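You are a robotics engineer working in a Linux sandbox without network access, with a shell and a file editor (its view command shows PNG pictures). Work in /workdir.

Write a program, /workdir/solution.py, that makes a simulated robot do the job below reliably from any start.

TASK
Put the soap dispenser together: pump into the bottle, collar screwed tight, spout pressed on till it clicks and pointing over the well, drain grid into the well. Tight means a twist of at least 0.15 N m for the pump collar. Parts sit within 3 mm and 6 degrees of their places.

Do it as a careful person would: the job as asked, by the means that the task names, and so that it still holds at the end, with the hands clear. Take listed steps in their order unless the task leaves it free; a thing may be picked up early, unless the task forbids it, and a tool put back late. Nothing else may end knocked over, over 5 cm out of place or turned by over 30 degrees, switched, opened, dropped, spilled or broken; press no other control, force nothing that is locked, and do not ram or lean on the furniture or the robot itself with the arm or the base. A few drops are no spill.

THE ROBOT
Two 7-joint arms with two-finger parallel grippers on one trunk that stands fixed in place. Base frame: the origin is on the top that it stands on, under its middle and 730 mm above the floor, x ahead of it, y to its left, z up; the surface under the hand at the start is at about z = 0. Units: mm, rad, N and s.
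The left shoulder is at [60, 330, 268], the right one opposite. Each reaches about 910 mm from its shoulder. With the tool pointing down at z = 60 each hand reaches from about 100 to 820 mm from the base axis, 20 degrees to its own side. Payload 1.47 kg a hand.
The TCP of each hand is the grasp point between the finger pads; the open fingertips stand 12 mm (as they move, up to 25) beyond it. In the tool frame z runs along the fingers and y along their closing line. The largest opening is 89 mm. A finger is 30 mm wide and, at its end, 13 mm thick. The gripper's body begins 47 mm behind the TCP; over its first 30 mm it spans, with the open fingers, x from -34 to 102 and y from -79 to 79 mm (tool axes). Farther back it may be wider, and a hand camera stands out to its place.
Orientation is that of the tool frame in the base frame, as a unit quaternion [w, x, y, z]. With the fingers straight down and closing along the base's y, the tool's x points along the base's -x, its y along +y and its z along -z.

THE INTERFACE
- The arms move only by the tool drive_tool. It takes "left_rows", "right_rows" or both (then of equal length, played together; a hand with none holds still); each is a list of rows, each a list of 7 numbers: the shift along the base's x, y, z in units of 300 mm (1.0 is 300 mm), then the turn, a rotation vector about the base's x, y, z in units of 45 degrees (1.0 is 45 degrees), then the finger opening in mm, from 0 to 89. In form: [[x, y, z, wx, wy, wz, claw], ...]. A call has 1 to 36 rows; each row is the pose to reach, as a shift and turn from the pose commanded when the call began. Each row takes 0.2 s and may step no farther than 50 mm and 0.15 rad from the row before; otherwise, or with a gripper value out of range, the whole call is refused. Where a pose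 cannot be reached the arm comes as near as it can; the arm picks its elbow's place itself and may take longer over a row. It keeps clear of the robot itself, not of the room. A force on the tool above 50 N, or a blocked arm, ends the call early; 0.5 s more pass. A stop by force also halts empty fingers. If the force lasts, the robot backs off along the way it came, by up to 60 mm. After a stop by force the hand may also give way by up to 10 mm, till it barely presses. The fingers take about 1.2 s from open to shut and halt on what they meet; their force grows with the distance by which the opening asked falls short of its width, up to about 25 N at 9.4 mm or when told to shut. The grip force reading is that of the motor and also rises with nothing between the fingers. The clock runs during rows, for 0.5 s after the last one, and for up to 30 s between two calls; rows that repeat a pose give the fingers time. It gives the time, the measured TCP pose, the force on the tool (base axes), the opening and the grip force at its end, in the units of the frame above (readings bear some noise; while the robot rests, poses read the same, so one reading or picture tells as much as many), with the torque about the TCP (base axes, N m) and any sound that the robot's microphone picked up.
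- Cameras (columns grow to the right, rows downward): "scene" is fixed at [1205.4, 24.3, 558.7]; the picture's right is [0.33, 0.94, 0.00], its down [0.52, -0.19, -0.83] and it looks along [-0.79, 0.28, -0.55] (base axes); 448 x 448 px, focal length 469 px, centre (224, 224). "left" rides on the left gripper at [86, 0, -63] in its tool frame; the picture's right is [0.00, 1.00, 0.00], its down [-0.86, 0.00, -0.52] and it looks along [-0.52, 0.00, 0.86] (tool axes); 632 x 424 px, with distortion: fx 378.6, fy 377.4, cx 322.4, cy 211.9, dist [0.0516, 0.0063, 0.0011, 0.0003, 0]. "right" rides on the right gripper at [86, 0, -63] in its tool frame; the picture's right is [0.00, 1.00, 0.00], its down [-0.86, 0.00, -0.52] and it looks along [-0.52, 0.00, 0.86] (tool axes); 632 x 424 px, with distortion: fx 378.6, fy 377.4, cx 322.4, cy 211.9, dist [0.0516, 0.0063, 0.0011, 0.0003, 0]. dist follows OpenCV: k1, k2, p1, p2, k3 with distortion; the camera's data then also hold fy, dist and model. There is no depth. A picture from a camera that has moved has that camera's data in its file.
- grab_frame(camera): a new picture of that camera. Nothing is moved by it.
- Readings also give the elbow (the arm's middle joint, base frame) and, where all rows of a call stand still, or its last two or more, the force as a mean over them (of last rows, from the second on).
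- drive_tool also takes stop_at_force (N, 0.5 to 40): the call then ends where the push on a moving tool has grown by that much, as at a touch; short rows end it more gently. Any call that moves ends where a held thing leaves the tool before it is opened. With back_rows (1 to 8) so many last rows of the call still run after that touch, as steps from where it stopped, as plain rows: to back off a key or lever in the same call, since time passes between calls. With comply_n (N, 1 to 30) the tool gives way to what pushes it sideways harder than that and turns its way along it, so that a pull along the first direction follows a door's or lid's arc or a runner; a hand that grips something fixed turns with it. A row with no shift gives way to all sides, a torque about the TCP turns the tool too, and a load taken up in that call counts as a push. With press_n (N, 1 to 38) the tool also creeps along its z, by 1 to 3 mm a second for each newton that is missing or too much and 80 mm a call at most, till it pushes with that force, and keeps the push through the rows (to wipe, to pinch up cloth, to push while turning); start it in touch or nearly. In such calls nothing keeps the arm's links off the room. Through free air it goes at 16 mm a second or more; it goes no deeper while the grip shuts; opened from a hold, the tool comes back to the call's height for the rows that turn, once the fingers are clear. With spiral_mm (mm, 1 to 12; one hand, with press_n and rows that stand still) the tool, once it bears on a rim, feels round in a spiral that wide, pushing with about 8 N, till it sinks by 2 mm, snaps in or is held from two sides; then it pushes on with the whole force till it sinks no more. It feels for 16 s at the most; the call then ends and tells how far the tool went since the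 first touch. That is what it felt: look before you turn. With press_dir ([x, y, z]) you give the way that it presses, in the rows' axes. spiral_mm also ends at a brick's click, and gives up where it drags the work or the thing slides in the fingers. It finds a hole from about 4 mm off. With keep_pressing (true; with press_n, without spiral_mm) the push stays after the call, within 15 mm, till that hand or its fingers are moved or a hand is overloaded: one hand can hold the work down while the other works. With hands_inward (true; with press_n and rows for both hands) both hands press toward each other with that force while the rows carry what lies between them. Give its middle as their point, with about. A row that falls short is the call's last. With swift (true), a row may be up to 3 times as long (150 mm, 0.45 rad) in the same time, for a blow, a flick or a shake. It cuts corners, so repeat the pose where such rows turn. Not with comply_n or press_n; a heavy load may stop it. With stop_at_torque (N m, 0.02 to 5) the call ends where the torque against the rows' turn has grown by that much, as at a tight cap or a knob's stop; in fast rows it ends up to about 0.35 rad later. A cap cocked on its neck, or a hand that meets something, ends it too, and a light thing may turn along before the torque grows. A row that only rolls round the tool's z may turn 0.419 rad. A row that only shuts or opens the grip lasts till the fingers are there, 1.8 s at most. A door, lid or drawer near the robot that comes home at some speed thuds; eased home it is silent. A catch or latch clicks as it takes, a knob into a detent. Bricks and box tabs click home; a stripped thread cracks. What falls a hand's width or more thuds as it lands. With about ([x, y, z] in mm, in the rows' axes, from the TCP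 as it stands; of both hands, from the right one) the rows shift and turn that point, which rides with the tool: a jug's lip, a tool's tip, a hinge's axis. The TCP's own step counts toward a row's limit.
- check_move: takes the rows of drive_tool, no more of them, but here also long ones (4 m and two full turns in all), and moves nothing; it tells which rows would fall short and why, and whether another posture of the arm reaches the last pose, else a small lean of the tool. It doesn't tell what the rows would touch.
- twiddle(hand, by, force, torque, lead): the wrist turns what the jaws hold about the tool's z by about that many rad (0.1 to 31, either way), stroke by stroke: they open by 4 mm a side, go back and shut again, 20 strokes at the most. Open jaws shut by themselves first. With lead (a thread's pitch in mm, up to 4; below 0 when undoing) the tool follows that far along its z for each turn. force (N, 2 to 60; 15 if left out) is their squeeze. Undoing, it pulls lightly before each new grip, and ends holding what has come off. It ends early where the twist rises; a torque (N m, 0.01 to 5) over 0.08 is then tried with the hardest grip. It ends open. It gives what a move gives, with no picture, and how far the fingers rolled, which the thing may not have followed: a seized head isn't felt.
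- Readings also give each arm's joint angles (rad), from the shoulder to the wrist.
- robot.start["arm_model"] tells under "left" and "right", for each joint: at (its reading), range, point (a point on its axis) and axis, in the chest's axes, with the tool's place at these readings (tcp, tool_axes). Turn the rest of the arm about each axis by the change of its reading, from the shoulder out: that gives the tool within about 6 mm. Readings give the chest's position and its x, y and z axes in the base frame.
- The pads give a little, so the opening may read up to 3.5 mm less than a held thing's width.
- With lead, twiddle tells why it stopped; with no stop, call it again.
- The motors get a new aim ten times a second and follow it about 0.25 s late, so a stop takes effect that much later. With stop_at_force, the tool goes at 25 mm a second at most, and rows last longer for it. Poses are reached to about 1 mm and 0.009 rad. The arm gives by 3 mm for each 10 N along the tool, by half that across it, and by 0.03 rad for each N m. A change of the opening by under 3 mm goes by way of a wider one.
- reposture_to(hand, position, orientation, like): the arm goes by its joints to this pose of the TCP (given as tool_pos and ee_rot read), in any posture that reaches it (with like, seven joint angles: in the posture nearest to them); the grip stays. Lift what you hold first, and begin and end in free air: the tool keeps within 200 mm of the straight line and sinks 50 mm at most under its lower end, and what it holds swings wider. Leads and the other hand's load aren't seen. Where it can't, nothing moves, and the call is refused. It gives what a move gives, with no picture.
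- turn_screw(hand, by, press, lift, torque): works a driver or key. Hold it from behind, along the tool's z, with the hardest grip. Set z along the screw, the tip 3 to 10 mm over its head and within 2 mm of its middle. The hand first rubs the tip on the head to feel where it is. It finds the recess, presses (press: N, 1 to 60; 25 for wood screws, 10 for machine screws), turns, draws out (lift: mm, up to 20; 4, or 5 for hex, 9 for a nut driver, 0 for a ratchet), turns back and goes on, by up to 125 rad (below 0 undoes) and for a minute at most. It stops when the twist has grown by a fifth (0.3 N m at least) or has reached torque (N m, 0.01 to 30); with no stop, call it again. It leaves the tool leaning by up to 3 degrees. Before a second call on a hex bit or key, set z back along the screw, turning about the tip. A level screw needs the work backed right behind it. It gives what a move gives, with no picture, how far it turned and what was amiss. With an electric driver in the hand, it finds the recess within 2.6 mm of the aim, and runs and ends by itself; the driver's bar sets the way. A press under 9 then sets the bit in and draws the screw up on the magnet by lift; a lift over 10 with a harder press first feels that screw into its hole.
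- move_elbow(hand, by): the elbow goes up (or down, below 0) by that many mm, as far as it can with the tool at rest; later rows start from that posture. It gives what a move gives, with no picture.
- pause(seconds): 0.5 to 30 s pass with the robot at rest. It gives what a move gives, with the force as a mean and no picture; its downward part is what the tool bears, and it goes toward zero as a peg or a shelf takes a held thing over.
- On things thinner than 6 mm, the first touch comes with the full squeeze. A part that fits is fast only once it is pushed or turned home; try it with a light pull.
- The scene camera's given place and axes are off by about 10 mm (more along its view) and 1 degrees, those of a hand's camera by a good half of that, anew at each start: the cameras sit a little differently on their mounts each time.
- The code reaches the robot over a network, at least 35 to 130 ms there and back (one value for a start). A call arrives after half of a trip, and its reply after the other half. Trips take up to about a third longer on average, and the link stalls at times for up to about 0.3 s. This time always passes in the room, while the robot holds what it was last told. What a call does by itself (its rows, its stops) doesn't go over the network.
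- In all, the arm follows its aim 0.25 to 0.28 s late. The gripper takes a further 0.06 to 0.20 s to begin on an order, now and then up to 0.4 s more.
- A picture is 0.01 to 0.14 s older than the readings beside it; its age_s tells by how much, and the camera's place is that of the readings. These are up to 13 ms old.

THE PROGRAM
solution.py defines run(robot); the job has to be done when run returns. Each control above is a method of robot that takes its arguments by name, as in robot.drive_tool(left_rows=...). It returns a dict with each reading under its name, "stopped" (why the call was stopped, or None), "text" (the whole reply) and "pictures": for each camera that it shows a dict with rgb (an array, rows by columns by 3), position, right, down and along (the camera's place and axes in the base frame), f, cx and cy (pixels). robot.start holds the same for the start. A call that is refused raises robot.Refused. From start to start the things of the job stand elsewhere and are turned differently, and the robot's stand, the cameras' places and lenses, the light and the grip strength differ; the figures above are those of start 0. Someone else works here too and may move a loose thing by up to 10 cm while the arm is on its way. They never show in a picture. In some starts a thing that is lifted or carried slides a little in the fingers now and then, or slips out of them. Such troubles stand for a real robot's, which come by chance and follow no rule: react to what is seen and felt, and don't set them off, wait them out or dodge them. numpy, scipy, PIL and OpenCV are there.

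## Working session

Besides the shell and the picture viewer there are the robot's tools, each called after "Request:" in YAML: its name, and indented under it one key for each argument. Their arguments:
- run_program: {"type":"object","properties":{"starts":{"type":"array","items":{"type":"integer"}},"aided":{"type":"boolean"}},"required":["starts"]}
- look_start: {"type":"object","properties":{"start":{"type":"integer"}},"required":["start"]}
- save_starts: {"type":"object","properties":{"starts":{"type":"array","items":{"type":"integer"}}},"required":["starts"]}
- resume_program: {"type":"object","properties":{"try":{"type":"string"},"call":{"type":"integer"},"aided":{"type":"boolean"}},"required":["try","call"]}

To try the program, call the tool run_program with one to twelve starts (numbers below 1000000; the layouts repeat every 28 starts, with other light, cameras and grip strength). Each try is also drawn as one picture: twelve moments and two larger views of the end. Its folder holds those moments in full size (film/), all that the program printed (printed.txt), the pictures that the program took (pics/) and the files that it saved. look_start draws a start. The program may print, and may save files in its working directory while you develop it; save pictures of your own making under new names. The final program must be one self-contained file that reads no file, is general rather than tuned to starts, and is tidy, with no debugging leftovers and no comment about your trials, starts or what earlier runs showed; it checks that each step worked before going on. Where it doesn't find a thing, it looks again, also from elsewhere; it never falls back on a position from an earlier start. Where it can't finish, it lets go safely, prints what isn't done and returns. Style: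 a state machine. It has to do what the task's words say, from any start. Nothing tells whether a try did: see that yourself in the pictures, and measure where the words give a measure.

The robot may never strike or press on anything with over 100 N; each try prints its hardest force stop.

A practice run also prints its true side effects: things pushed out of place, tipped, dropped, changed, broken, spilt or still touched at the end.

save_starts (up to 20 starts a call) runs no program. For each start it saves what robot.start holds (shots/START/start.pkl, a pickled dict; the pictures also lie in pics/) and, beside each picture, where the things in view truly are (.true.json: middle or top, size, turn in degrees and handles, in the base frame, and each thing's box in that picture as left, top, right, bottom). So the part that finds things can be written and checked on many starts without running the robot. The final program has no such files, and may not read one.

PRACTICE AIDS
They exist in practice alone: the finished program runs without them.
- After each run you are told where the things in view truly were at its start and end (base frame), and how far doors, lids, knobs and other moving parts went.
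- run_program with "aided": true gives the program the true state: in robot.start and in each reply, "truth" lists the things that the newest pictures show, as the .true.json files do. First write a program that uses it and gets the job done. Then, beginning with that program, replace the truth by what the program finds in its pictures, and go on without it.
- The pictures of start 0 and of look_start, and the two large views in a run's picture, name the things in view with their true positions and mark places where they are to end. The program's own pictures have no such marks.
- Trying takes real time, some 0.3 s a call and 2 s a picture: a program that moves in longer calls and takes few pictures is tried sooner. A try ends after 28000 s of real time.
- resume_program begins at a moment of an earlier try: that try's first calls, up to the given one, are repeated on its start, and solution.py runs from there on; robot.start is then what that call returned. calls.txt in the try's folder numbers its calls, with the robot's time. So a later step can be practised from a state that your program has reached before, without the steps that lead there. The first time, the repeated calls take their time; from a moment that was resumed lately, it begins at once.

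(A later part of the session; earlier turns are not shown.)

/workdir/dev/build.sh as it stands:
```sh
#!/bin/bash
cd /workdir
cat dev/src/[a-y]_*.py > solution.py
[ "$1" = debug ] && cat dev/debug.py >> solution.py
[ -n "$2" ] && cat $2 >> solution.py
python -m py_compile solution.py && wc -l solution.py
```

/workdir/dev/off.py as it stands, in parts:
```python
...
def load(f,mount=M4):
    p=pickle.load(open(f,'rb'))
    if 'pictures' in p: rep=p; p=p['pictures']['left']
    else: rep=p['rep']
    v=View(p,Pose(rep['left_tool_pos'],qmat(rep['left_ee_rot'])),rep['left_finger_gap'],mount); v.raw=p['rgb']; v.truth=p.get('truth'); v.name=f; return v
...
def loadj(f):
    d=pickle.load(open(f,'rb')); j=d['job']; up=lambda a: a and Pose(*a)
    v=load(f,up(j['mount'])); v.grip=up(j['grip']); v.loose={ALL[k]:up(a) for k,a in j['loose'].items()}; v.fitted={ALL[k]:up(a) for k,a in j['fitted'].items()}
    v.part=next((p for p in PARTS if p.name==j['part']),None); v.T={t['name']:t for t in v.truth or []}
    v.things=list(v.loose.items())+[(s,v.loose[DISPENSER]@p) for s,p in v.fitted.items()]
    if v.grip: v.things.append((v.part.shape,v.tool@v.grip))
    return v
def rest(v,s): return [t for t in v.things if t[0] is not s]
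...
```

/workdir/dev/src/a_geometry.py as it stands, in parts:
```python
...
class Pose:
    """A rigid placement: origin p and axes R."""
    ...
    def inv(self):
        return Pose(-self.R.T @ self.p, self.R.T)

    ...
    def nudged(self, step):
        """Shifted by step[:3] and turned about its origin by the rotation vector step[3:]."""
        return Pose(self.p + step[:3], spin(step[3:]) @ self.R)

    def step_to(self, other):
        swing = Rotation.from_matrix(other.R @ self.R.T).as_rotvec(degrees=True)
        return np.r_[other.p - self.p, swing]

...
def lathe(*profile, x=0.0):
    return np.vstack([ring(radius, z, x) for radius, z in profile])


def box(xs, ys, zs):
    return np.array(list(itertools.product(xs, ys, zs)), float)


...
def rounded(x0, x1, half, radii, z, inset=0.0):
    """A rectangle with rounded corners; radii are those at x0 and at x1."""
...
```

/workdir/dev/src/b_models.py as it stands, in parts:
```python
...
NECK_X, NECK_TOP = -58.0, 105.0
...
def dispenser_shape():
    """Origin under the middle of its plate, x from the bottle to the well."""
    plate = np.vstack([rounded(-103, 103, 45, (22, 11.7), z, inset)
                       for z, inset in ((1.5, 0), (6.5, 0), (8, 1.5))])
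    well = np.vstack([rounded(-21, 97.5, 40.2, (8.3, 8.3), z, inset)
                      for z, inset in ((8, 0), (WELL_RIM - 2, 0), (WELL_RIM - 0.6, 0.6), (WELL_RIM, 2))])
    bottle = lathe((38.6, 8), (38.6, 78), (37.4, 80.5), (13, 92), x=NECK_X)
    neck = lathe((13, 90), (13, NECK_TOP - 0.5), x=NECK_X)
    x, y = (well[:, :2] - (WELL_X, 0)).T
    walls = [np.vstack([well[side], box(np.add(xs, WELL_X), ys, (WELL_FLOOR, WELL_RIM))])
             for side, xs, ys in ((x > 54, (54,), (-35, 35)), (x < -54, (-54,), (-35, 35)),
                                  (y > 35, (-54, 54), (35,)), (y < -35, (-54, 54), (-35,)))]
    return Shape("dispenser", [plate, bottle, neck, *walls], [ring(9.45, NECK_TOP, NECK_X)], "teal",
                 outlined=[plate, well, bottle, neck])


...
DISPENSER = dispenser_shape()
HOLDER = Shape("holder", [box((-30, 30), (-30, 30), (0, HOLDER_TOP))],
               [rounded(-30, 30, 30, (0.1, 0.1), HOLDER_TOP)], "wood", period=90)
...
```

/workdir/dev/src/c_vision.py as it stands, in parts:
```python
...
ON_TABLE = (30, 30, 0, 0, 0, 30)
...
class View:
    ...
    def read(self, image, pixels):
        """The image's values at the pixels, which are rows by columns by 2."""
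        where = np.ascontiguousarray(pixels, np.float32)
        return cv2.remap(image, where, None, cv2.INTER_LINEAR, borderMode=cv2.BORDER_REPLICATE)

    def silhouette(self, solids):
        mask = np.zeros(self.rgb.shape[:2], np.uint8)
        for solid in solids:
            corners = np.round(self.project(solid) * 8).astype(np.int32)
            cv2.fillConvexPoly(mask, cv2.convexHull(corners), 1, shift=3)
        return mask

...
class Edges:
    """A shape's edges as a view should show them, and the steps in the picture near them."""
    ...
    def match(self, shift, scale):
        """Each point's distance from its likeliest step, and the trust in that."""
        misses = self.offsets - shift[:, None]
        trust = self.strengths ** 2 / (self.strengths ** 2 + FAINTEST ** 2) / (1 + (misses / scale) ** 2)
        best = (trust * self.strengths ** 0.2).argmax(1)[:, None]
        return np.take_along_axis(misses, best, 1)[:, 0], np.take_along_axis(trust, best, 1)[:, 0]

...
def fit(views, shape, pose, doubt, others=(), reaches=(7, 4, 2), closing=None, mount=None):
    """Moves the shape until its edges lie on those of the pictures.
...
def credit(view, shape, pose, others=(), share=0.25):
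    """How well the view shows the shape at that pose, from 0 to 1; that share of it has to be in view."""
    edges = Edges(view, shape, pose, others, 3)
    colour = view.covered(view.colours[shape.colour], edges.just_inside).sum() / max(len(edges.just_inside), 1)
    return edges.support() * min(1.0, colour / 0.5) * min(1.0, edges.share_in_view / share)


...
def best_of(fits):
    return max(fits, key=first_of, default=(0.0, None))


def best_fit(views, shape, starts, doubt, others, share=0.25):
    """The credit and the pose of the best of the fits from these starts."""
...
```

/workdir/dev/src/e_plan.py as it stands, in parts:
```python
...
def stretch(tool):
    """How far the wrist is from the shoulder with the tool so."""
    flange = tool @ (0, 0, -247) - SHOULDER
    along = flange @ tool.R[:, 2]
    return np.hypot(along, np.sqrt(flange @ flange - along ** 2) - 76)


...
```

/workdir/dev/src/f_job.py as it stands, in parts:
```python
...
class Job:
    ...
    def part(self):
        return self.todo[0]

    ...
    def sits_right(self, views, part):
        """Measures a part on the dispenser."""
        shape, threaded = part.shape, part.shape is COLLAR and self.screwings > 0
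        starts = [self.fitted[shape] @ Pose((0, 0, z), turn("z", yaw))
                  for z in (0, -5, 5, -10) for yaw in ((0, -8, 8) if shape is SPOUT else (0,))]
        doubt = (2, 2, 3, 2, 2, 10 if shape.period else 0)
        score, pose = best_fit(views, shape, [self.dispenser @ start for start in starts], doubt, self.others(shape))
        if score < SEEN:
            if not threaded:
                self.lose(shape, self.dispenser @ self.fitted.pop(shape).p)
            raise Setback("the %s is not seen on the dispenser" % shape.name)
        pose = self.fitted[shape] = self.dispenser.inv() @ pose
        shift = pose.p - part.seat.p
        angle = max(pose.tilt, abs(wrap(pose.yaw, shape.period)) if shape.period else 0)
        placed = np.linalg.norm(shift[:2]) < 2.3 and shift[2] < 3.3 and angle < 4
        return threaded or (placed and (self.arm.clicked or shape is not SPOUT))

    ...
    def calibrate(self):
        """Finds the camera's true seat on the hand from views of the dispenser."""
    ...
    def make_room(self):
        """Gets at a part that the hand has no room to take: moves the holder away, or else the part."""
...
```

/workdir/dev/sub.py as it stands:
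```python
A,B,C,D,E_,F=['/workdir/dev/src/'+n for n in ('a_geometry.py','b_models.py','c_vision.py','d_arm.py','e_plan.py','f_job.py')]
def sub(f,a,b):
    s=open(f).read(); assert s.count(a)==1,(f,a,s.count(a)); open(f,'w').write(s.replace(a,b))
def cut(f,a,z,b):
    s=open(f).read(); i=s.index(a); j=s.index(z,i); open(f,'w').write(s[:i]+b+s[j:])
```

```bash
cd /workdir; cat > dev/t62.py <<'E'
import glob,re,sys,collections
for run in sys.argv[1:]:
  for f in sorted(glob.glob(f'runs/{run}_start*/log.txt')):
    st=None; d=collections.defaultdict(list); mount=''
    for l in open(f):
        if l.startswith('=='): st=l.split()[1]
        m=re.match(r'\s+(fit|held) (\w+) credit ([\d.]+)',l)
        if m and st!='search': d[(m[2][:4],st[:4],m[1][0])].append(float(m[3]))
    print(f.split('/')[1],' '.join('%s/%s%s %.2f'%(*k,min(v)) for k,v in d.items() if min(v)<0.8))
E
python dev/t62.py 039 034; sed -n '/== pick pump/,/== pick collar/p' runs/039_start2051/log.txt | grep -v "^  #" | cut -c1-170 | head -50
```

```text
039_start13 pump/aligh 0.64 spou/pickf 0.76 grid/pickf 0.63 grid/aligh 0.79
039_start2028 spou/pickf 0.00 grid/pickf 0.77
039_start2050 pump/aligh 0.70 hold/makef 0.42 spou/pickf 0.71 grid/pickf 0.60
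039_start2051 pump/pickf 0.72 pump/aligh 0.61 grid/pickf 0.73
039_start2052 pump/aligh 0.73 spou/pickf 0.62 hold/makef 0.43 grid/pickf 0.73 hold/tidyf 0.73
039_start2058 grid/pickf 0.73
039_start2081 coll/pickf 0.00 grid/pickf 0.64
039_start2082 pump/aligh 0.68 coll/pickf 0.36 spou/pickf 0.74 grid/pickf 0.59
039_start2088 pump/aligh 0.75 spou/pickf 0.59 grid/pickf 0.77
039_start2091 pump/aligh 0.77 grid/pickf 0.08
039_start2099 pump/aligh 0.68 spou/pickf 0.71 grid/pickf 0.67
039_start72 pump/aligh 0.67 grid/pickf 0.66
034_start72 
034_start73 pump/pickf 0.78 pump/aligh 0.68 grid/pickf 0.10
034_start74 pump/pickf 0.39 pump/aligh 0.69 coll/pickf 0.00 grid/pickf 0.63
034_start75 pump/pickf 0.31 pump/aligh 0.74 disp/inspf 0.50
034_start76 pump/aligh 0.68 grid/pickf 0.72
034_start77 pump/aligh 0.76 grid/pickf 0.74
034_start78 pump/aligh 0.67 grid/pickf 0.72
034_start79 pump/aligh 0.69 spou/pickf 0.01
034_start80 disp/inspf 0.51 coll/pickf 0.00 spou/aligh 0.72 grid/pickf 0.57 grid/aligh 0.75
034_start81 pump/aligh 0.73 grid/pickf 0.73
034_start82 pump/aligh 0.72 disp/inspf 0.66 grid/pickf 0.73
034_start83 pump/aligh 0.79 coll/pickf 0.00 grid/pickf 0.79
== pick pump real 64
    fit pump credit 0.80 [651.89  90.99   6.  ] yaw 19.5 tilt 0.0  TRUE [652.  91.] z[6.0, 139.0] yaw 109.0 tilt 0
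    fit pump credit 0.79 [651.9   90.96   6.  ] yaw 16.5 tilt 0.0  TRUE [652.  91.] z[6.0, 139.0] yaw 109.0 tilt 0
    fit pump credit 0.83 [651.77  90.96   6.  ] yaw 19.5 tilt 0.0  TRUE [652.  91.] z[6.0, 139.0] yaw 109.0 tilt 0
    fit pump credit 0.83 [651.78  90.95   6.  ] yaw 16.5 tilt 0.0  TRUE [652.  91.] z[6.0, 139.0] yaw 109.0 tilt 0
    approach miss [-0.14  0.38  0.15 -0.03  0.04 -0.16]
== carry pump real 83
== align pump real 90
    held pump credit 0.68 change 0.2 [596.28 223.94 133.08] yaw 34.1 tilt 0.3  TRUE [596. 224.] z[133.0, 266.0] yaw 124.0 tilt 0
    grip [-14.81  -0.09 120.23] axis [  7.88   0.01 -56.76]
    fit dispenser credit 1.00 [591.93 282.88   0.  ] yaw 94.1 tilt 0.0  TRUE [591. 283.] z[0.0, 105.0] yaw 94.0 tilt 0
    held pump credit 0.68 change 0.1 [596.73 224.85 114.83] yaw 34.1 tilt 0.3  TRUE [596. 225.] z[115.0, 248.0] yaw 124.0 tilt 0
    grip [-14.75   0.   120.19] axis [  7.84   0.03 -56.76]
    fit dispenser credit 1.00 [591.93 282.88   0.  ] yaw 94.1 tilt 0.0  TRUE [591. 283.] z[0.0, 105.0] yaw 94.0 tilt 0
== insert pump real 203
    approach miss [-0.14  0.18  0.08  0.05  0.29  0.  ]
== release pump real 235
== inspect pump real 236
    fit dispenser credit 0.90 [591.35 282.79   0.  ] yaw 94.2 tilt 0.0  TRUE [591. 283.] z[0.0, 105.0] yaw 94.0 tilt 0
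    fit pump credit 0.83 [598.01 225.54  15.11] yaw 34.2 tilt 1.0  TRUE [597. 225.] z[15.0, 148.0] yaw 124.0 tilt 0
    fitted pump False [ 0.41 -2.47  0.11] [-57.59  -2.47  15.11] yaw -60.0 tilt 1.0
!! SETBACK the pump does not sit right
== pick pump real 252
    fit pump credit 0.75 [598.32 226.33  15.11] yaw 34.2 tilt 1.0  TRUE [597. 225.] z[15.0, 148.0] yaw 124.0 tilt 0
    fit pump credit 0.74 [598.37 226.27  15.11] yaw 31.2 tilt 1.0  TRUE [597. 225.] z[15.0, 148.0] yaw 124.0 tilt 0
    fit pump credit 0.72 [598.   226.45  15.11] yaw 34.2 tilt 1.0  TRUE [597. 225.] z[15.0, 148.0] yaw 124.0 tilt 0
    fit pump credit 0.72 [598.07 226.37  15.11] yaw 31.2 tilt 1.0  TRUE [597. 225.] z[15.0, 148.0] yaw 124.0 tilt 0
    approach miss [ 0.11 -0.06 -0.29 -0.3  -0.59  0.14]
== carry pump real 279
== align pump real 285
    held pump credit 0.61 change 0.3 [595.01 224.85 132.61] yaw 34.4 tilt 0.4  TRUE [595. 225.] z[132.0, 266.0] yaw 126.0 tilt 1
    grip [-13.29  -0.02 120.98] axis [  7.17  -0.23 -56.85]
    fit dispenser credit 1.00 [591.81 282.98   0.  ] yaw 94.1 tilt 0.0  TRUE [591. 283.] z[0.0, 105.0] yaw 94.0 tilt 0
    held pump credit 0.61 change 0.3 [595.8  224.72 115.26] yaw 34.4 tilt 0.5  TRUE [595. 225.] z[115.0, 248.0] yaw 126.0 tilt 1
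    grip [-13.34   0.14 120.82] axis [  6.96  -0.24 -56.88]
    fit dispenser credit 0.99 [591.45 282.79   0.  ] yaw 94.1 tilt 0.0  TRUE [591. 283.] z[0.0, 105.0] yaw 94.0 tilt 0
== insert pump real 332
    approach miss [ 0.22 -0.01 -0.06 -0.16 -0.05 -0.18]
== release pump real 360
== inspect pump real 363
    fit dispenser credit 0.95 [591.2  282.94   0.  ] yaw 94.1 tilt 0.0  TRUE [591. 283.] z[0.0, 105.0] yaw 94.0 tilt 0
    fit pump credit 0.85 [597.22 225.87  15.65] yaw 34.3 tilt 0.8  TRUE [596. 225.] z[15.0, 148.0] yaw 127.0 tilt 0
    fitted pump True [ 0.64 -1.88  0.65] [-57.36  -1.88  15.65] yaw -59.8 tilt 0.8
== survey collar real 377
    scores ['disp 0.99', 'hold 0.66', 'grid 0.95', 'coll 0.90', 'spou 0.78', 'disp 0.99', 'hold 0.95', 'grid 0.38', 'coll 0.95', 'spou 0.76'] 364
    found dispenser [591.2  282.94   0.  ] yaw 94.1 tilt 0.0  TRUE [591. 283.] z[0.0, 105.0] yaw 94.0 tilt 0
    found grid [655.42 481.12   0.  ] yaw 132.9 tilt 0.0  TRUE [655. 480.] z[0.0, 34.0] yaw 133.0 tilt 0
    found holder [651.92  90.59   0.  ] yaw 19.5 tilt 0.0  TRUE [652.  91.] z[0.0, 96.0] yaw 109.0 tilt 0
    found collar [752.39  80.56   0.  ] yaw -3.8 tilt 0.0  TRUE [752.  81.] z[0.0, 17.0] yaw 127.0 tilt 0
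== pick collar real 399
```

```bash
cd /workdir; cat > dev/t63.py <<'E'
exec(open('/workdir/dev/off.py').read())
def refresh(v,shape,dz):
    known=v.loose[shape]; o=rest(v,shape)
    doubt=(30,30,dz,0,0,30 if shape.period or known.tilt>10 else 0)
    score,pose=best_fit([v],shape,[known],doubt,o,share=0.15)
    if score<0.85:
        starts=[known.nudged(np.r_[x,y,0,0,0,yaw]) for x,y,yaw in box((-4,4),(-4,4),(-3,3))]
        score,pose=best_of([(score,pose),best_fit([v],shape,starts,doubt,o,0.15)])
    return score,pose
for d in sorted(glob.glob('runs/039_start*')):
  out=[]
  for f in sorted(glob.glob(d+'/v*_pick.pkl')):
    v=loadj(f); s=v.part.shape
    if s not in v.loose: continue
    s0,p0=refresh(v,s,0)
    if s0>0.85: continue
    s1,p1=refresh(v,s,1)
    print(f[9:],'z%.0f'%v.tool.p[2],'%.2f %.2f'%(s0,s1),p1.p-p0.p,flush=True)
E
timeout 570 python dev/t63.py
```

```text
start13/v09_pump_pick.pkl z217 0.85 0.85 [ 0.12 -0.08  0.43]
start13/v29_spout_pick.pkl z99 0.84 0.83 [ 0.6  -1.06  2.1 ]
start13/v30_spout_pick.pkl z54 0.80 0.83 [ 0.64 -1.03  1.32]
start13/v37_grid_pick.pkl z113 0.81 0.82 [-0.05  0.77  1.13]
start13/v38_grid_pick.pkl z68 0.83 0.85 [-0.06  1.02  1.02]
start2028/v29_spout_pick.pkl z56 0.00 0.00 [0.01 0.02 0.11]
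start2028/v35_spout_pick.pkl z56 0.85 0.86 [0.08 0.74 0.46]
start2028/v42_grid_pick.pkl z113 0.85 0.85 [0.05 0.49 0.62]
start2028/v43_grid_pick.pkl z68 0.84 0.87 [0.07 0.73 0.67]
start2050/v40_spout_pick.pkl z102 0.84 0.84 [0.08 0.87 1.21]
start2050/v41_spout_pick.pkl z56 0.71 0.80 [-0.12  1.15  1.17]
start2050/v48_grid_pick.pkl z113 0.83 0.85 [0.03 0.72 0.97]
start2050/v49_grid_pick.pkl z69 0.80 0.86 [0.02 1.17 1.15]
start2051/v09_pump_pick.pkl z217 0.80 0.85 [ 0.11 -0.03  0.53]
start2051/v10_pump_pick.pkl z172 0.83 0.86 [ 0.25 -0.11  0.86]
start2051/v15_pump_pick.pkl z225 0.75 0.76 [ 0.22 -0.16  0.59]
start2051/v16_pump_pick.pkl z181 0.72 0.74 [ 0.47 -0.22  1.15]
start2051/v35_spout_pick.pkl z55 0.85 0.84 [0.12 0.8  1.07]
start2051/v42_grid_pick.pkl z113 0.82 0.85 [-0.41  0.47  0.89]
start2051/v43_grid_pick.pkl z67 0.83 0.83 [-0.73  0.84  1.13]
start2052/v09_pump_pick.pkl z217 0.84 0.86 [ 0.04 -0.04  0.02]
start2052/v28_spout_pick.pkl z102 0.84 0.83 [ 0.03  0.04 -0.06]
start2052/v46_spout_pick.pkl z101 0.81 0.77 [ 0.03  0.14 -0.03]
start2052/v69_grid_pick.pkl z113 0.83 0.83 [0.14 0.42 0.65]
start2058/v36_grid_pick.pkl z114 0.85 0.85 [-0.21  0.38  0.64]
start2081/v18_collar_pick.pkl z54 0.00 0.00 [0.07 0.01 0.06]
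start2081/v34_spout_pick.pkl z100 0.85 0.88 [ 0.43 -0.69  1.12]
start2081/v35_spout_pick.pkl z54 0.85 0.87 [ 0.4  -0.62  0.71]
start2081/v42_grid_pick.pkl z114 0.84 0.85 [-0.04  0.16  0.23]
start2081/v43_grid_pick.pkl z70 0.84 0.86 [-0.07  0.4   0.41]
start2082/v09_pump_pick.pkl z216 0.84 0.87 [ 0.18 -0.06  0.54]
start2082/v18_collar_pick.pkl z54 0.84 0.93 [ 0.27 -1.87  1.66]
start2082/v28_spout_pick.pkl z102 0.80 0.84 [-0.08  0.96  1.04]
start2082/v29_spout_pick.pkl z56 0.74 0.77 [-0.25  1.79  1.15]
start2082/v37_grid_pick.pkl z112 0.77 0.83 [-0.24  0.83  1.3 ]
start2082/v38_grid_pick.pkl z67 0.80 0.83 [-0.28  0.99  1.13]
start2088/v37_spout_pick.pkl z106 0.84 0.85 [ 0.39 -0.02  1.17]
start2088/v38_spout_pick.pkl z59 0.78 0.80 [0.39 0.02 0.79]
start2088/v55_spout_pick.pkl z103 0.85 0.84 [-0.03  0.01 -0.03]
start2088/v56_spout_pick.pkl z56 0.78 0.82 [2.29 0.17 2.12]
start2088/v69_spout_pick.pkl z103 0.77 0.80 [-0.23  0.29  1.33]
start2088/v88_grid_pick.pkl z67 0.84 0.88 [0.   0.69 0.66]
start2091/v36_grid_pick.pkl z113 0.83 0.86 [-0.19  0.48  0.67]
start2091/v37_grid_pick.pkl z68 0.11 0.10 [-0.07 -0.53 -0.4 ]
start2091/v42_grid_pick.pkl z114 0.84 0.86 [-0.22  0.4   0.61]
start2091/v43_grid_pick.pkl z69 0.85 0.86 [-0.4   0.77  0.84]
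start2099/v09_pump_pick.pkl z217 0.84 0.84 [ 0.08 -0.03  0.21]
start2099/v29_spout_pick.pkl z57 0.72 0.83 [0.41 1.7  1.23]
start2099/v36_grid_pick.pkl z112 0.78 0.84 [-0.31  0.85  1.28]
start2099/v37_grid_pick.pkl z68 0.81 0.87 [-0.45  1.24  1.37]
start72/v36_grid_pick.pkl z114 0.81 0.82 [0.04 0.79 1.15]
start72/v37_grid_pick.pkl z68 0.84 0.88 [0.03 1.08 1.09]
```

```bash
cd /workdir; awk '/== inspect spout/{c++} c==1' runs/039_start2052/log.txt | grep -v "^  #" | head -14 | cut -c1-170; grep -B12 -m1 "== inspect spout" runs/039_start2052/log.txt | cut -c1-200
```

```text
== inspect spout real 1350
    fit dispenser credit 0.98 [580.22 279.25   0.  ] yaw 87.3 tilt 0.0  TRUE [580. 279.] z[0.0, 105.0] yaw 87.0 tilt 0
    fit spout credit 0.89 [577.43 220.95 138.15] yaw 92.2 tilt 0.5  TRUE [576.79 220.51] z[138.0, 162.0] yaw 92.0 tilt 0
    fitted spout False [-0.36 -0.    0.15] [-58.36  -0.   138.15] yaw 4.9 tilt 0.5
!! SETBACK the spout does not sit right
== pick spout real 1371
    fit spout credit 0.95 [577.34 221.47 138.15] yaw 92.1 tilt 0.5  TRUE [576.79 220.51] z[138.0, 162.0] yaw 92.0 tilt 0
    fit spout credit 0.98 [577.49 220.93 138.15] yaw 92.0 tilt 0.5  TRUE [576.79 220.51] z[138.0, 162.0] yaw 92.0 tilt 0
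    approach miss [-0.33 -0.58 -0.1   0.14 -0.21  0.09]
== carry spout real 1393
== align spout real 1400
    held spout credit 0.93 change 0.4 [577.88 220.45 175.58] yaw 87.4 tilt 0.2  TRUE [578.21 220.51] z[175.0, 199.0] yaw 88.0 tilt 0
    grip [-0.5  -0.1  27.03] axis [ -0.17   0.01 -57.3 ]
    fit dispenser credit 1.00 [579.93 279.05   0.  ] yaw 87.3 tilt 0.0  TRUE [580. 279.] z[0.0, 105.0] yaw 87.0 tilt 0
  #186 drive7 t688 [577.3 223.1 187.1] h-93.2 l8.6 F [0.16, 0.12, -0.26] Tz 0.02 gap 26.0 27.9 J [-0.5  0.3  0.7  1.9 -0.   1.  -1.4]  
  #187 look v58_spout_align
    held spout credit 0.85 change 0.5 [577.7  221.75 158.69] yaw 87.1 tilt 0.6  TRUE [576.79 221.51] z[157.0, 183.0] yaw 92.0 tilt 1
    grip [-2.94 -0.67 28.29] axis [  8.17  -0.04 -56.72]
== insert spout real 1334
  #188 drive5 t690 [577.1 222.2 179.8] h-93.2 l8.2 F [0.02, -0.32, -0.03] Tz -0.01 gap 26.0 28.1 J [-0.5  0.3  0.7  1.9 -0.   1.  -1.4]  
    approach miss [-0.02  0.51  0.62 -0.01 -0.21  0.26]
  #189 drive18 t693 [577.7 222.5 174.2] h-93.2 l8.2 F [-0.8, -0.8, 0.0] Tz -0.01 gap 26.0 27.8 J [-0.5  0.3  0.7  1.9 -0.   1.  -1.4] stopped in row 8 (left hand): the force on the tool changed by as 
  #190 drive2 t694 [577.4 222.4 174.4] h-93.2 l8.0 F [1.3, 2.4, 1.0] Tz 0.02 gap 26.0 27.9 J [-0.5  0.3  0.7  1.9 -0.   1.  -1.4]  
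  #191 drive14 t696 [577.5 222.8 167. ] h-93.2 l8.0 F [1.3, -0.3, -2.2] Tz -0.03 gap 26.0 27.8 J [-0.5  0.3  0.7  1.9 -0.1  1.  -1.4] stopped in row 9 (left hand): the force on the tool changed by as 
== release spout real 1348
  #192 drive3 t698 [577.6 222.4 167.9] h-93.2 l8.4 F [0.39, 0.03, -0.62] Tz -0.04 gap 37.9 0.0 J [-0.5  0.3  0.7  1.9 -0.   1.  -1.4]  
== inspect spout real 1350
```

```bash
cd /workdir; cat > dev/t64.py <<'E'
exec(open('/workdir/dev/off.py').read())
import functools
def calib(d,mode):
    fs=sorted(glob.glob(d+'/v*calibrate.pkl'))[-6:]
    j=loadj(sorted(glob.glob(d+'/v*_pump_survey.pkl'))[0])
    mount=Pose(*pickle.load(open(j.name,'rb'))['job']['mount']); pose=j.loose[DISPENSER]
    views=[load(f,mount) for f in fs]
    if mode=='rgb':
        for v in views: v.__dict__['hues']=v.rgb
    pose,mount=fit(views,DISPENSER,pose,ON_TABLE,reaches=(8,4),mount=mount)
    pose,mount=fit(views,DISPENSER,pose,ON_TABLE,reaches=(4,3,2,2),mount=mount)
    return pose,mount,min(credit(v,DISPENSER,pose) for v in views),j.T.get('soap dispenser')
for d in sorted(glob.glob('runs/039_start*')+glob.glob('runs/034_start*')):
    try:
        a=calib(d,'rgb'); b=calib(d,'hues')
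    except Exception as e: print(d,e); continue
    t=np.array(a[3]['centre'][:2]) if a[3] else 0
    print(d[5:],'rgb %.2f'%a[2],a[0].p[:2]-t,'hues %.2f'%b[2],b[0].p[:2]-t,'dmount',a[1].step_to(b[1]),flush=True)
E
timeout 570 python dev/t64.py
```

```text
runs/034_start72 list index out of range
034_start73 rgb 0.75 [-0.58 -0.89] hues 0.91 [-0.58 -0.81] dmount [-0.32  0.14 -1.41  0.06  0.06  0.06]
034_start74 rgb 0.72 [ 0.59 -0.17] hues 0.85 [ 0.79 -0.12] dmount [ 0.27 -0.03 -0.91  0.03 -0.08 -0.03]
034_start75 rgb 0.84 [ 0.33 -0.08] hues 0.94 [ 0.3  -0.08] dmount [-0.01  0.17 -1.02  0.05 -0.    0.01]
034_start76 rgb 0.81 [-0.11 -0.05] hues 0.87 [-0.25 -0.08] dmount [-0.29 -0.08 -1.51  0.01  0.07  0.05]
034_start77 rgb 0.86 [-0.5   0.21] hues 0.93 [-0.52  0.26] dmount [ 0.06 -0.12 -1.07  0.01 -0.02 -0.03]
034_start78 rgb 0.75 [ 0.95 -0.37] hues 0.84 [ 0.93 -0.32] dmount [ 0.03  0.22 -1.4   0.08 -0.01  0.11]
034_start79 rgb 0.87 [-0.29  0.22] hues 0.93 [-0.29  0.29] dmount [ 0.02 -0.04 -1.08  0.02 -0.   -0.01]
034_start80 rgb 0.74 [ 0.46 -1.1 ] hues 0.83 [ 0.5  -1.08] dmount [-0.07 -0.03 -0.85  0.03  0.02  0.08]
034_start81 rgb 0.80 [-0.3   0.22] hues 0.88 [-0.32  0.26] dmount [ 0.05  0.18 -1.4   0.08 -0.02  0.06]
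034_start82 rgb 0.90 [ 0.01 -0.68] hues 0.95 [ 0.01 -0.7 ] dmount [-0.12 -0.01 -0.83  0.01  0.02 -0.01]
034_start83 rgb 0.84 [ 0.25 -0.  ] hues 0.84 [0.13 0.02] dmount [ 0.09  0.24 -1.15  0.07 -0.    0.05]
039_start13 rgb 0.71 [-0.67 -0.5 ] hues 0.83 [-0.66 -0.51] dmount [-0.15  0.23 -1.27  0.09  0.02  0.  ]
039_start2028 rgb 0.80 [ 0.19 -0.3 ] hues 0.79 [ 0.22 -0.25] dmount [-0.02  0.   -1.02  0.03  0.    0.07]
039_start2050 rgb 0.75 [0.06 0.28] hues 0.93 [0.34 0.33] dmount [-0.15  0.76 -0.5   0.18  0.06  0.24]
039_start2051 rgb 0.80 [ 0.13 -0.52] hues 0.77 [ 0.33 -0.56] dmount [-0.19  0.49 -1.49  0.16  0.06  0.14]
039_start2052 rgb 0.71 [0.5  0.58] hues 0.84 [0.41 0.53] dmount [-0.44 -0.12 -1.38  0.01  0.09  0.09]
039_start2058 rgb 0.88 [0.08 0.3 ] hues 0.81 [0.06 0.36] dmount [-0.3   0.04 -0.77  0.02  0.06  0.03]
039_start2081 rgb 0.83 [-0.73 -0.46] hues 0.81 [-0.62 -0.34] dmount [ 0.04 -0.37 -0.73 -0.02 -0.03 -0.  ]
039_start2082 rgb 0.69 [-0.01 -0.21] hues 0.83 [-0.06 -0.24] dmount [ 0.02  0.05 -1.6   0.05 -0.01  0.15]
039_start2088 rgb 0.69 [0.44 0.88] hues 0.91 [0.38 0.95] dmount [-0.01 -0.   -1.08  0.03  0.01  0.1 ]
039_start2091 rgb 0.77 [ 0.42 -0.56] hues 0.79 [ 0.41 -0.59] dmount [-0.16  0.01 -0.9   0.03  0.04  0.06]
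039_start2099 rgb 0.77 [ 0.64 -1.21] hues 0.89 [ 0.5  -1.29] dmount [-0.13  0.08 -1.47  0.04  0.04  0.01]
039_start72 rgb 0.62 [-0.08  0.61] hues 0.86 [-0.06  0.65] dmount [-0.4   0.18 -1.48  0.07  0.07  0.14]
```

```bash
cd /workdir; cat > dev/t65.py <<'E'
exec(open('/workdir/dev/off.py').read())
import collections
def cls(p):
    x,y,z=p
    if z>104 and np.hypot(x-NECK_X,y)<10: return 'bore'
    if z>104: return 'necktop'
    if z>92.5: return 'neck'
    r=np.hypot(x-NECK_X,y)
    if z>77.5: return 'shoulder'
    if r<39.5 and z>8.5: return 'bottle'
    e='end' if abs(y)<30 else 'side' if (-80<x<88) else 'corner'
    if z<2: return 'platelow '+e+('+' if x>0 else '-')*(e!='side')
    if z<8.1: return 'platetop '+e+('+' if x>0 else '-')*(e!='side')
    if z>35: return 'rim '+e
    return 'wellwall '+e
R=collections.defaultdict(lambda: collections.defaultdict(list)); M={}
for d in sorted(glob.glob('runs/039_start*')+glob.glob('runs/034_start*')+glob.glob('runs/033_start*')):
    try:
        fs=sorted(glob.glob(d+'/v*calibrate.pkl'))[-6:]
        j=loadj(sorted(glob.glob(d+'/v*_pump_survey.pkl'))[0])
    except Exception: continue
    mount=Pose(*pickle.load(open(j.name,'rb'))['job']['mount']); pose=j.loose[DISPENSER]
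    views=[load(f,mount) for f in fs]
    hu=[v.hues for v in views]
    for v in views: v.__dict__['hues']=v.rgb
    pose,mount=fit(views,DISPENSER,pose,ON_TABLE,reaches=(8,4,3,2,2),mount=mount)
    M[d]=(pose.p,pose.R,mount.p,mount.R)
    for v,h in zip(views,hu):
      for mode,im in (('rgb',v.rgb),('hues',h)):
        v.__dict__['hues']=im
        e=Edges(v,DISPENSER,pose,(),3)
        miss,tr=e.match(np.zeros(len(e.points)),2.0)
        depth=(v.eye.inv()@pose@e.points)[:,2]
        sil=v.silhouette([pose@s for s in DISPENSER.outlined])
        for p,m,t,z in zip(e.points,miss,tr,depth):
            if t>0.2: R[cls(p)][mode].append(m*z/v.focal[0])
pickle.dump(M,open('dev/rgbcal.pkl','wb'))
for k in sorted(R): print('%-18s'%k,' '.join('%s n%5d med %5.2f iqr %4.2f'%(m,len(a),np.median(a),np.subtract(*np.percentile(a,[75,25]))) for m,a in R[k].items()))
E
timeout 570 python dev/t65.py; grep -n "def rounded" -A12 dev/src/a_geometry.py
```

```text
bore               rgb n 6134 med -0.07 iqr 0.40 hues n 6134 med -0.09 iqr 0.43
bottle             rgb n 1429 med -0.09 iqr 0.85 hues n 1383 med -0.38 iqr 0.76
necktop            rgb n  164 med  0.75 iqr 1.62 hues n  164 med  0.81 iqr 0.40
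platelow corner+   rgb n  349 med -0.10 iqr 0.61 hues n  351 med -0.68 iqr 0.63
platelow corner-   rgb n  947 med -0.10 iqr 0.51 hues n  953 med -0.86 iqr 0.62
platelow end+      rgb n   36 med  0.13 iqr 0.59 hues n   36 med  0.19 iqr 0.48
platelow end-      rgb n  989 med -0.84 iqr 0.55 hues n 1018 med -1.20 iqr 0.31
platelow side      rgb n 4445 med -0.69 iqr 0.61 hues n 4609 med -0.97 iqr 0.53
platetop corner+   rgb n 1417 med  0.08 iqr 0.39 hues n 1417 med -0.22 iqr 0.43
platetop corner-   rgb n 1754 med  0.19 iqr 0.37 hues n 1757 med -0.23 iqr 0.32
platetop end+      rgb n 1278 med  0.10 iqr 0.40 hues n 1278 med -0.01 iqr 0.35
platetop end-      rgb n 1423 med  0.13 iqr 0.35 hues n 1442 med -0.18 iqr 0.33
platetop side      rgb n12627 med  0.08 iqr 0.44 hues n12586 med -0.28 iqr 0.59
rim corner         rgb n 1626 med -0.11 iqr 0.36 hues n 1630 med -0.23 iqr 0.32
rim end            rgb n 2820 med -0.20 iqr 0.72 hues n 2883 med -0.23 iqr 0.33
rim side           rgb n12136 med -0.02 iqr 0.74 hues n12321 med -0.14 iqr 0.37
shoulder           rgb n10477 med  0.08 iqr 0.26 hues n10478 med -0.10 iqr 0.26
wellwall corner    rgb n  108 med -0.56 iqr 0.46 hues n  108 med -0.66 iqr 0.46
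92:def rounded(x0, x1, half, radii, z, inset=0.0):
93-    """A rectangle with rounded corners; radii are those at x0 and at x1."""
94-    back, front = radii
95-    centres = [(x1 - front, half - front, front), (x0 + back, half - back, back),
96-               (x0 + back, back - half, back), (x1 - front, front - half, front)]
97-    arcs = []
98-    for quarter, (x, y, radius) in enumerate(centres):
99-        angle = (quarter + np.linspace(0, 1, 6)) * np.pi / 2
100-        arcs.append(np.c_[x + (radius - inset) * np.cos(angle),
101-                          y + (radius - inset) * np.sin(angle), np.full(6, z)])
102-    return np.vstack(arcs)
103-
104-
```

```bash
cd /workdir; cp -r dev/src dev/old/src8; cat > dev/e1.py <<'E'
exec(open('/workdir/dev/sub.py').read())
sub(B,"""rounded(-103, 103, 45, (22, 11.7), z, inset)
                       for z, inset in ((1.5, 0), (6.5, 0), (8, 1.5))])""","""rounded(-102.8, 102.9, 44.7, (22, 11.7), z, inset)
                       for z, inset in ((2, 0.5), (6.5, 0), (8, 1.5))])""")
sub(B,"rounded(-21, 97.5, 40.2, (8.3, 8.3)","rounded(-20.8, 97.2, 40, (8.3, 8.3)")
sub(B,"lathe((38.6, 8), (38.6, 78), (37.4, 80.5), (13, 92)","lathe((38.3, 8), (38.4, 78), (37.3, 80.4), (13, 92)")
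E
python dev/e1.py; cat > dev/t66.py <<'E'
exec(open('/workdir/dev/off.py').read())
M=pickle.load(open('dev/rgbcal.pkl','rb')); D=[];C=[]
for d,(p,R,mp,mR) in M.items():
    pose,m0=Pose(p,R),Pose(mp,mR)
    views=[load(f,m0) for f in sorted(glob.glob(d+'/v*calibrate.pkl'))[-6:]]
    q,m=fit(views,DISPENSER,pose,ON_TABLE,reaches=(8,4),mount=m0)
    q,m=fit(views,DISPENSER,q,ON_TABLE,reaches=(4,3,2,2),mount=m)
    D.append(m0.step_to(m)); C.append(min(credit(v,DISPENSER,q) for v in views))
    hs=sorted(glob.glob(d+'/v*make_room.pkl'))
    for f in hs:
        j=loadj(f); v=load(f,m); s,h=best_fit([v],HOLDER,[j.loose[HOLDER]],(30,30,1,0,0,30),(),0.15); s0,_=best_fit([v],HOLDER,[j.loose[HOLDER]],ON_TABLE,(),0.15); print(f,'%.2f %.2f'%(s0,s),h.p[2])
print(np.mean(D,0),np.std(D,0),np.min(C),np.mean(C))
E
timeout 570 python dev/t66.py
```

```text
runs/039_start2050/v17_collar_make_room.pkl 0.99 0.99 0.23055425467755408
runs/039_start2050/v18_collar_make_room.pkl 0.97 0.99 0.46604036658138065
runs/039_start2050/v23_collar_make_room.pkl 1.00 1.00 0.3478223431047776
runs/039_start2050/v24_collar_make_room.pkl 0.98 0.98 0.4054396889580198
runs/039_start2052/v37_spout_make_room.pkl 1.00 1.00 -0.2914969956821323
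runs/039_start2052/v38_spout_make_room.pkl 1.00 1.00 -0.16736068987639188
[-0.06 -0.21  0.08 -0.03  0.01  0.04] [0.21 0.22 0.36 0.05 0.05 0.08] 0.8050314465408805 0.908140960994142
```

```bash
cd /workdir; cat > dev/e2.py <<'E'
exec(open('/workdir/dev/sub.py').read())
sub(F,"shift = pose.p - part.seat.p\n","shift = pose @ shape.middle - part.seat @ shape.middle\n")
E
python dev/e2.py; dev/build.sh debug; cat dev/src/d_arm.py
```

```text
1741 solution.py

# ---------------------------------------------------------------------------- the arm

OPEN = 89.0
SHOULDER = np.array([60.0, 330.0, 268.0])
RIGHT_SHOULDER = SHOULDER * (1, -1, 1)
PARKED = np.array([330.0, -480.0, 430.0])
CAMERA = np.array([86.0, 0.0, -64.0])
SIGHT = np.array([-0.517, 0.0, 0.856])
DOWN = np.diag([1.0, -1.0, -1.0])


class Setback(Exception):
    """A step did not work out."""


def azimuth(point, shoulder=SHOULDER):
    return np.degrees(np.arctan2(*(point - shoulder)[1::-1]))


def aimed(heading, lean=0.0, side=0.0):
    """Tool axes: fingers down, the camera on the side of heading, leaning toward it by lean."""
    return turn("z", heading) @ turn("x", side) @ turn("y", -lean) @ DOWN


def swing_of(R):
    """The rotation vector that takes the fingers from straight down to their direction."""
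    axis = np.cross(-UP, R[:, 2])
    return axis / (np.linalg.norm(axis) + 1e-9) * np.degrees(np.arccos(np.clip(-R[2, 2], -1, 1)))


def heading_of(R):
    return Pose(R=spin(-swing_of(R)) @ R).yaw


def viewpoint(target, heading, lean, distance):
    """The tool's pose from which the camera looks at the target from that distance."""
    R = aimed(heading, lean)
    return Pose(target - R @ (CAMERA + distance * SIGHT), R)


def between(start, end, share):
    """A pose on the way; the wrist rolls through heading 0, never across its end stop."""
    def mixed(first, last):
        return first + share * (last - first)

    swing, heading = mixed(swing_of(start.R), swing_of(end.R)), mixed(heading_of(start.R), heading_of(end.R))
    return Pose(mixed(start.p, end.p), spin(swing) @ aimed(heading))


def line(start, end, step):
    """Poses from start to end that lie at most step apart."""
    angle = np.linalg.norm(swing_of(end.R) - swing_of(start.R)) + abs(heading_of(end.R) - heading_of(start.R))
    count = max(1, int(np.ceil(max(np.linalg.norm(end.p - start.p) / step, angle / 6))))
    return [between(start, end, k / count) for k in range(1, count + 1)]


def tool_pose(reply, hand):
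    axes = Rotation.from_quat(np.roll(reply[hand + "_ee_rot"], -1)).as_matrix()
    return Pose(reply[hand + "_tool_pos"], axes)


def row(origin, pose, opening):
    step = origin.step_to(pose)
    return [*(step[:3] / 300).tolist(), *(step[3:] / 45).tolist(), float(opening)]


class Arm:
    """The left arm and its camera. tool is the measured pose, aim the commanded one."""

    def __init__(self, robot):
        self.robot = robot
        self.mount = Pose()
        self.opening = OPEN
        self.clicked = False    # whether the last that was heard of the spout was its snap
        self.take(robot.start)
        self.aim = self.tool

    def take(self, reply):
        self.reply = reply
        self.tool = tool_pose(reply, "left")
        self.gap = reply["left_finger_gap"]
        self.joints = reply["left_joint angles"]
        self.force = np.array(reply.get("left_mean force", reply["left_contact_force"]))
        for sound in re.findall("snap|pop", "".join(re.findall("heard:.*", reply["text"]))):
            self.clicked = sound == "snap"
        return reply

    def reposture(self, pose):
        """Goes to the pose with the elbow up and the wrist in the middle of its range."""
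        quaternion = np.roll(Rotation.from_matrix(pose.R).as_quat(), 1)
        self.take(self.robot.reposture_to(hand="left", position=pose.p.tolist(),
                                          orientation=quaternion.tolist(), like=[0, 0.3, 0, 1.5, 0, 1.2, 0]))
        self.aim = pose

    def play(self, poses, **options):
        """Runs through the poses, one a row. Gives why it was stopped, or None."""
        while poses:
            count = 1
            while count < min(len(poses), 36) and np.linalg.norm(self.aim.step_to(poses[count])[3:]) < 170:
                count += 1
            batch, poses = poses[:count], poses[count:]
            rows = [row(self.aim, pose, self.opening) for pose in batch]
            reply = self.take(self.robot.drive_tool(left_rows=rows, **options))
            stopped = reply["stopped"] or ("out of reach" if "out of reach" in reply["text"] else None)
            self.aim = self.tool if stopped else batch[-1]
            if stopped:
                return stopped
        return None

    def go(self, *stops, step=30.0, hold=2, **options):
        poses = []
        for stop in stops:
            poses += line(poses[-1] if poses else self.aim, stop, step)
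        return self.play(poses + poses[-1:] * hold, **options)

    def move(self, *stops, **options):
        """Like go, where nothing should be in the way."""
        stopped = self.go(*stops, **options)
        if stopped:
            raise Setback("the arm was stopped: " + stopped.split(": ")[-1].split(";")[0])

    def approach(self, goal, step=5.0):
        """Goes gently to the goal and makes up for what the arm falls short of it."""
        self.move(goal, step=step, stop_at_force=4.5)
        for _ in range(2):
            miss = self.tool.step_to(goal)
            if np.linalg.norm(miss[:3]) < 0.9 and np.linalg.norm(miss[3:]) < 0.8:
                break
            self.move(self.aim.nudged(0.7 * miss), step=3)
        self.aim = between(goal, self.tool, 0.3)

    def sink(self, depth, force, step=1.0):
        """Feels its way straight down. True if it met that force."""
        return bool(self.go(self.aim.shifted(-depth * UP), step=step, hold=1, stop_at_force=force))

    def set_fingers(self, opening):
        self.opening = opening
        self.play([self.aim] * 3)

    def twiddle(self, turns, torque):
        """Screws on what is between the fingers. True if the twist rose to the torque."""
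        reply = self.take(self.robot.twiddle(hand="left", by=2 * np.pi * turns, force=20, torque=torque, lead=PITCH))
        self.aim, self.opening = self.tool, self.gap
        roll = -np.degrees(self.joints[6])
        shares = np.linspace(0, 1, int(abs(roll) / 7) + 2)
        self.play([self.aim.nudged(np.r_[0, 0, 0, roll * share * UP]) for share in shares])
        return "twist" in (reply["stopped"] or "")

    @property
    def right(self):
        return tool_pose(self.reply, "right")

    @property
    def parked(self):
        return np.linalg.norm(self.right.p - PARKED) < 60

    def park_right(self):
        """Lifts the right hand and swings it about its shoulder, out of the left one's way."""
        for shares in ((0.25, 0.25, 1, 0, 0, 0.25), (1, 1, 1, 0, 0, 1)):
            start = self.right
            swing = azimuth(PARKED, RIGHT_SHOULDER) - azimuth(start.p, RIGHT_SHOULDER)
            step = np.r_[PARKED - start.p, swing * UP] * shares
            rows = [row(start, start.nudged(step * k / 15), OPEN) for k in range(1, 16)]
            self.take(self.robot.drive_tool(right_rows=rows))
        if not self.parked:
            raise Setback("the right hand did not get out of the way")

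    def look(self):
        picture = self.robot.grab_frame(camera="left")["pictures"]["left"]
        return View(picture, self.tool, self.gap, self.mount)
```

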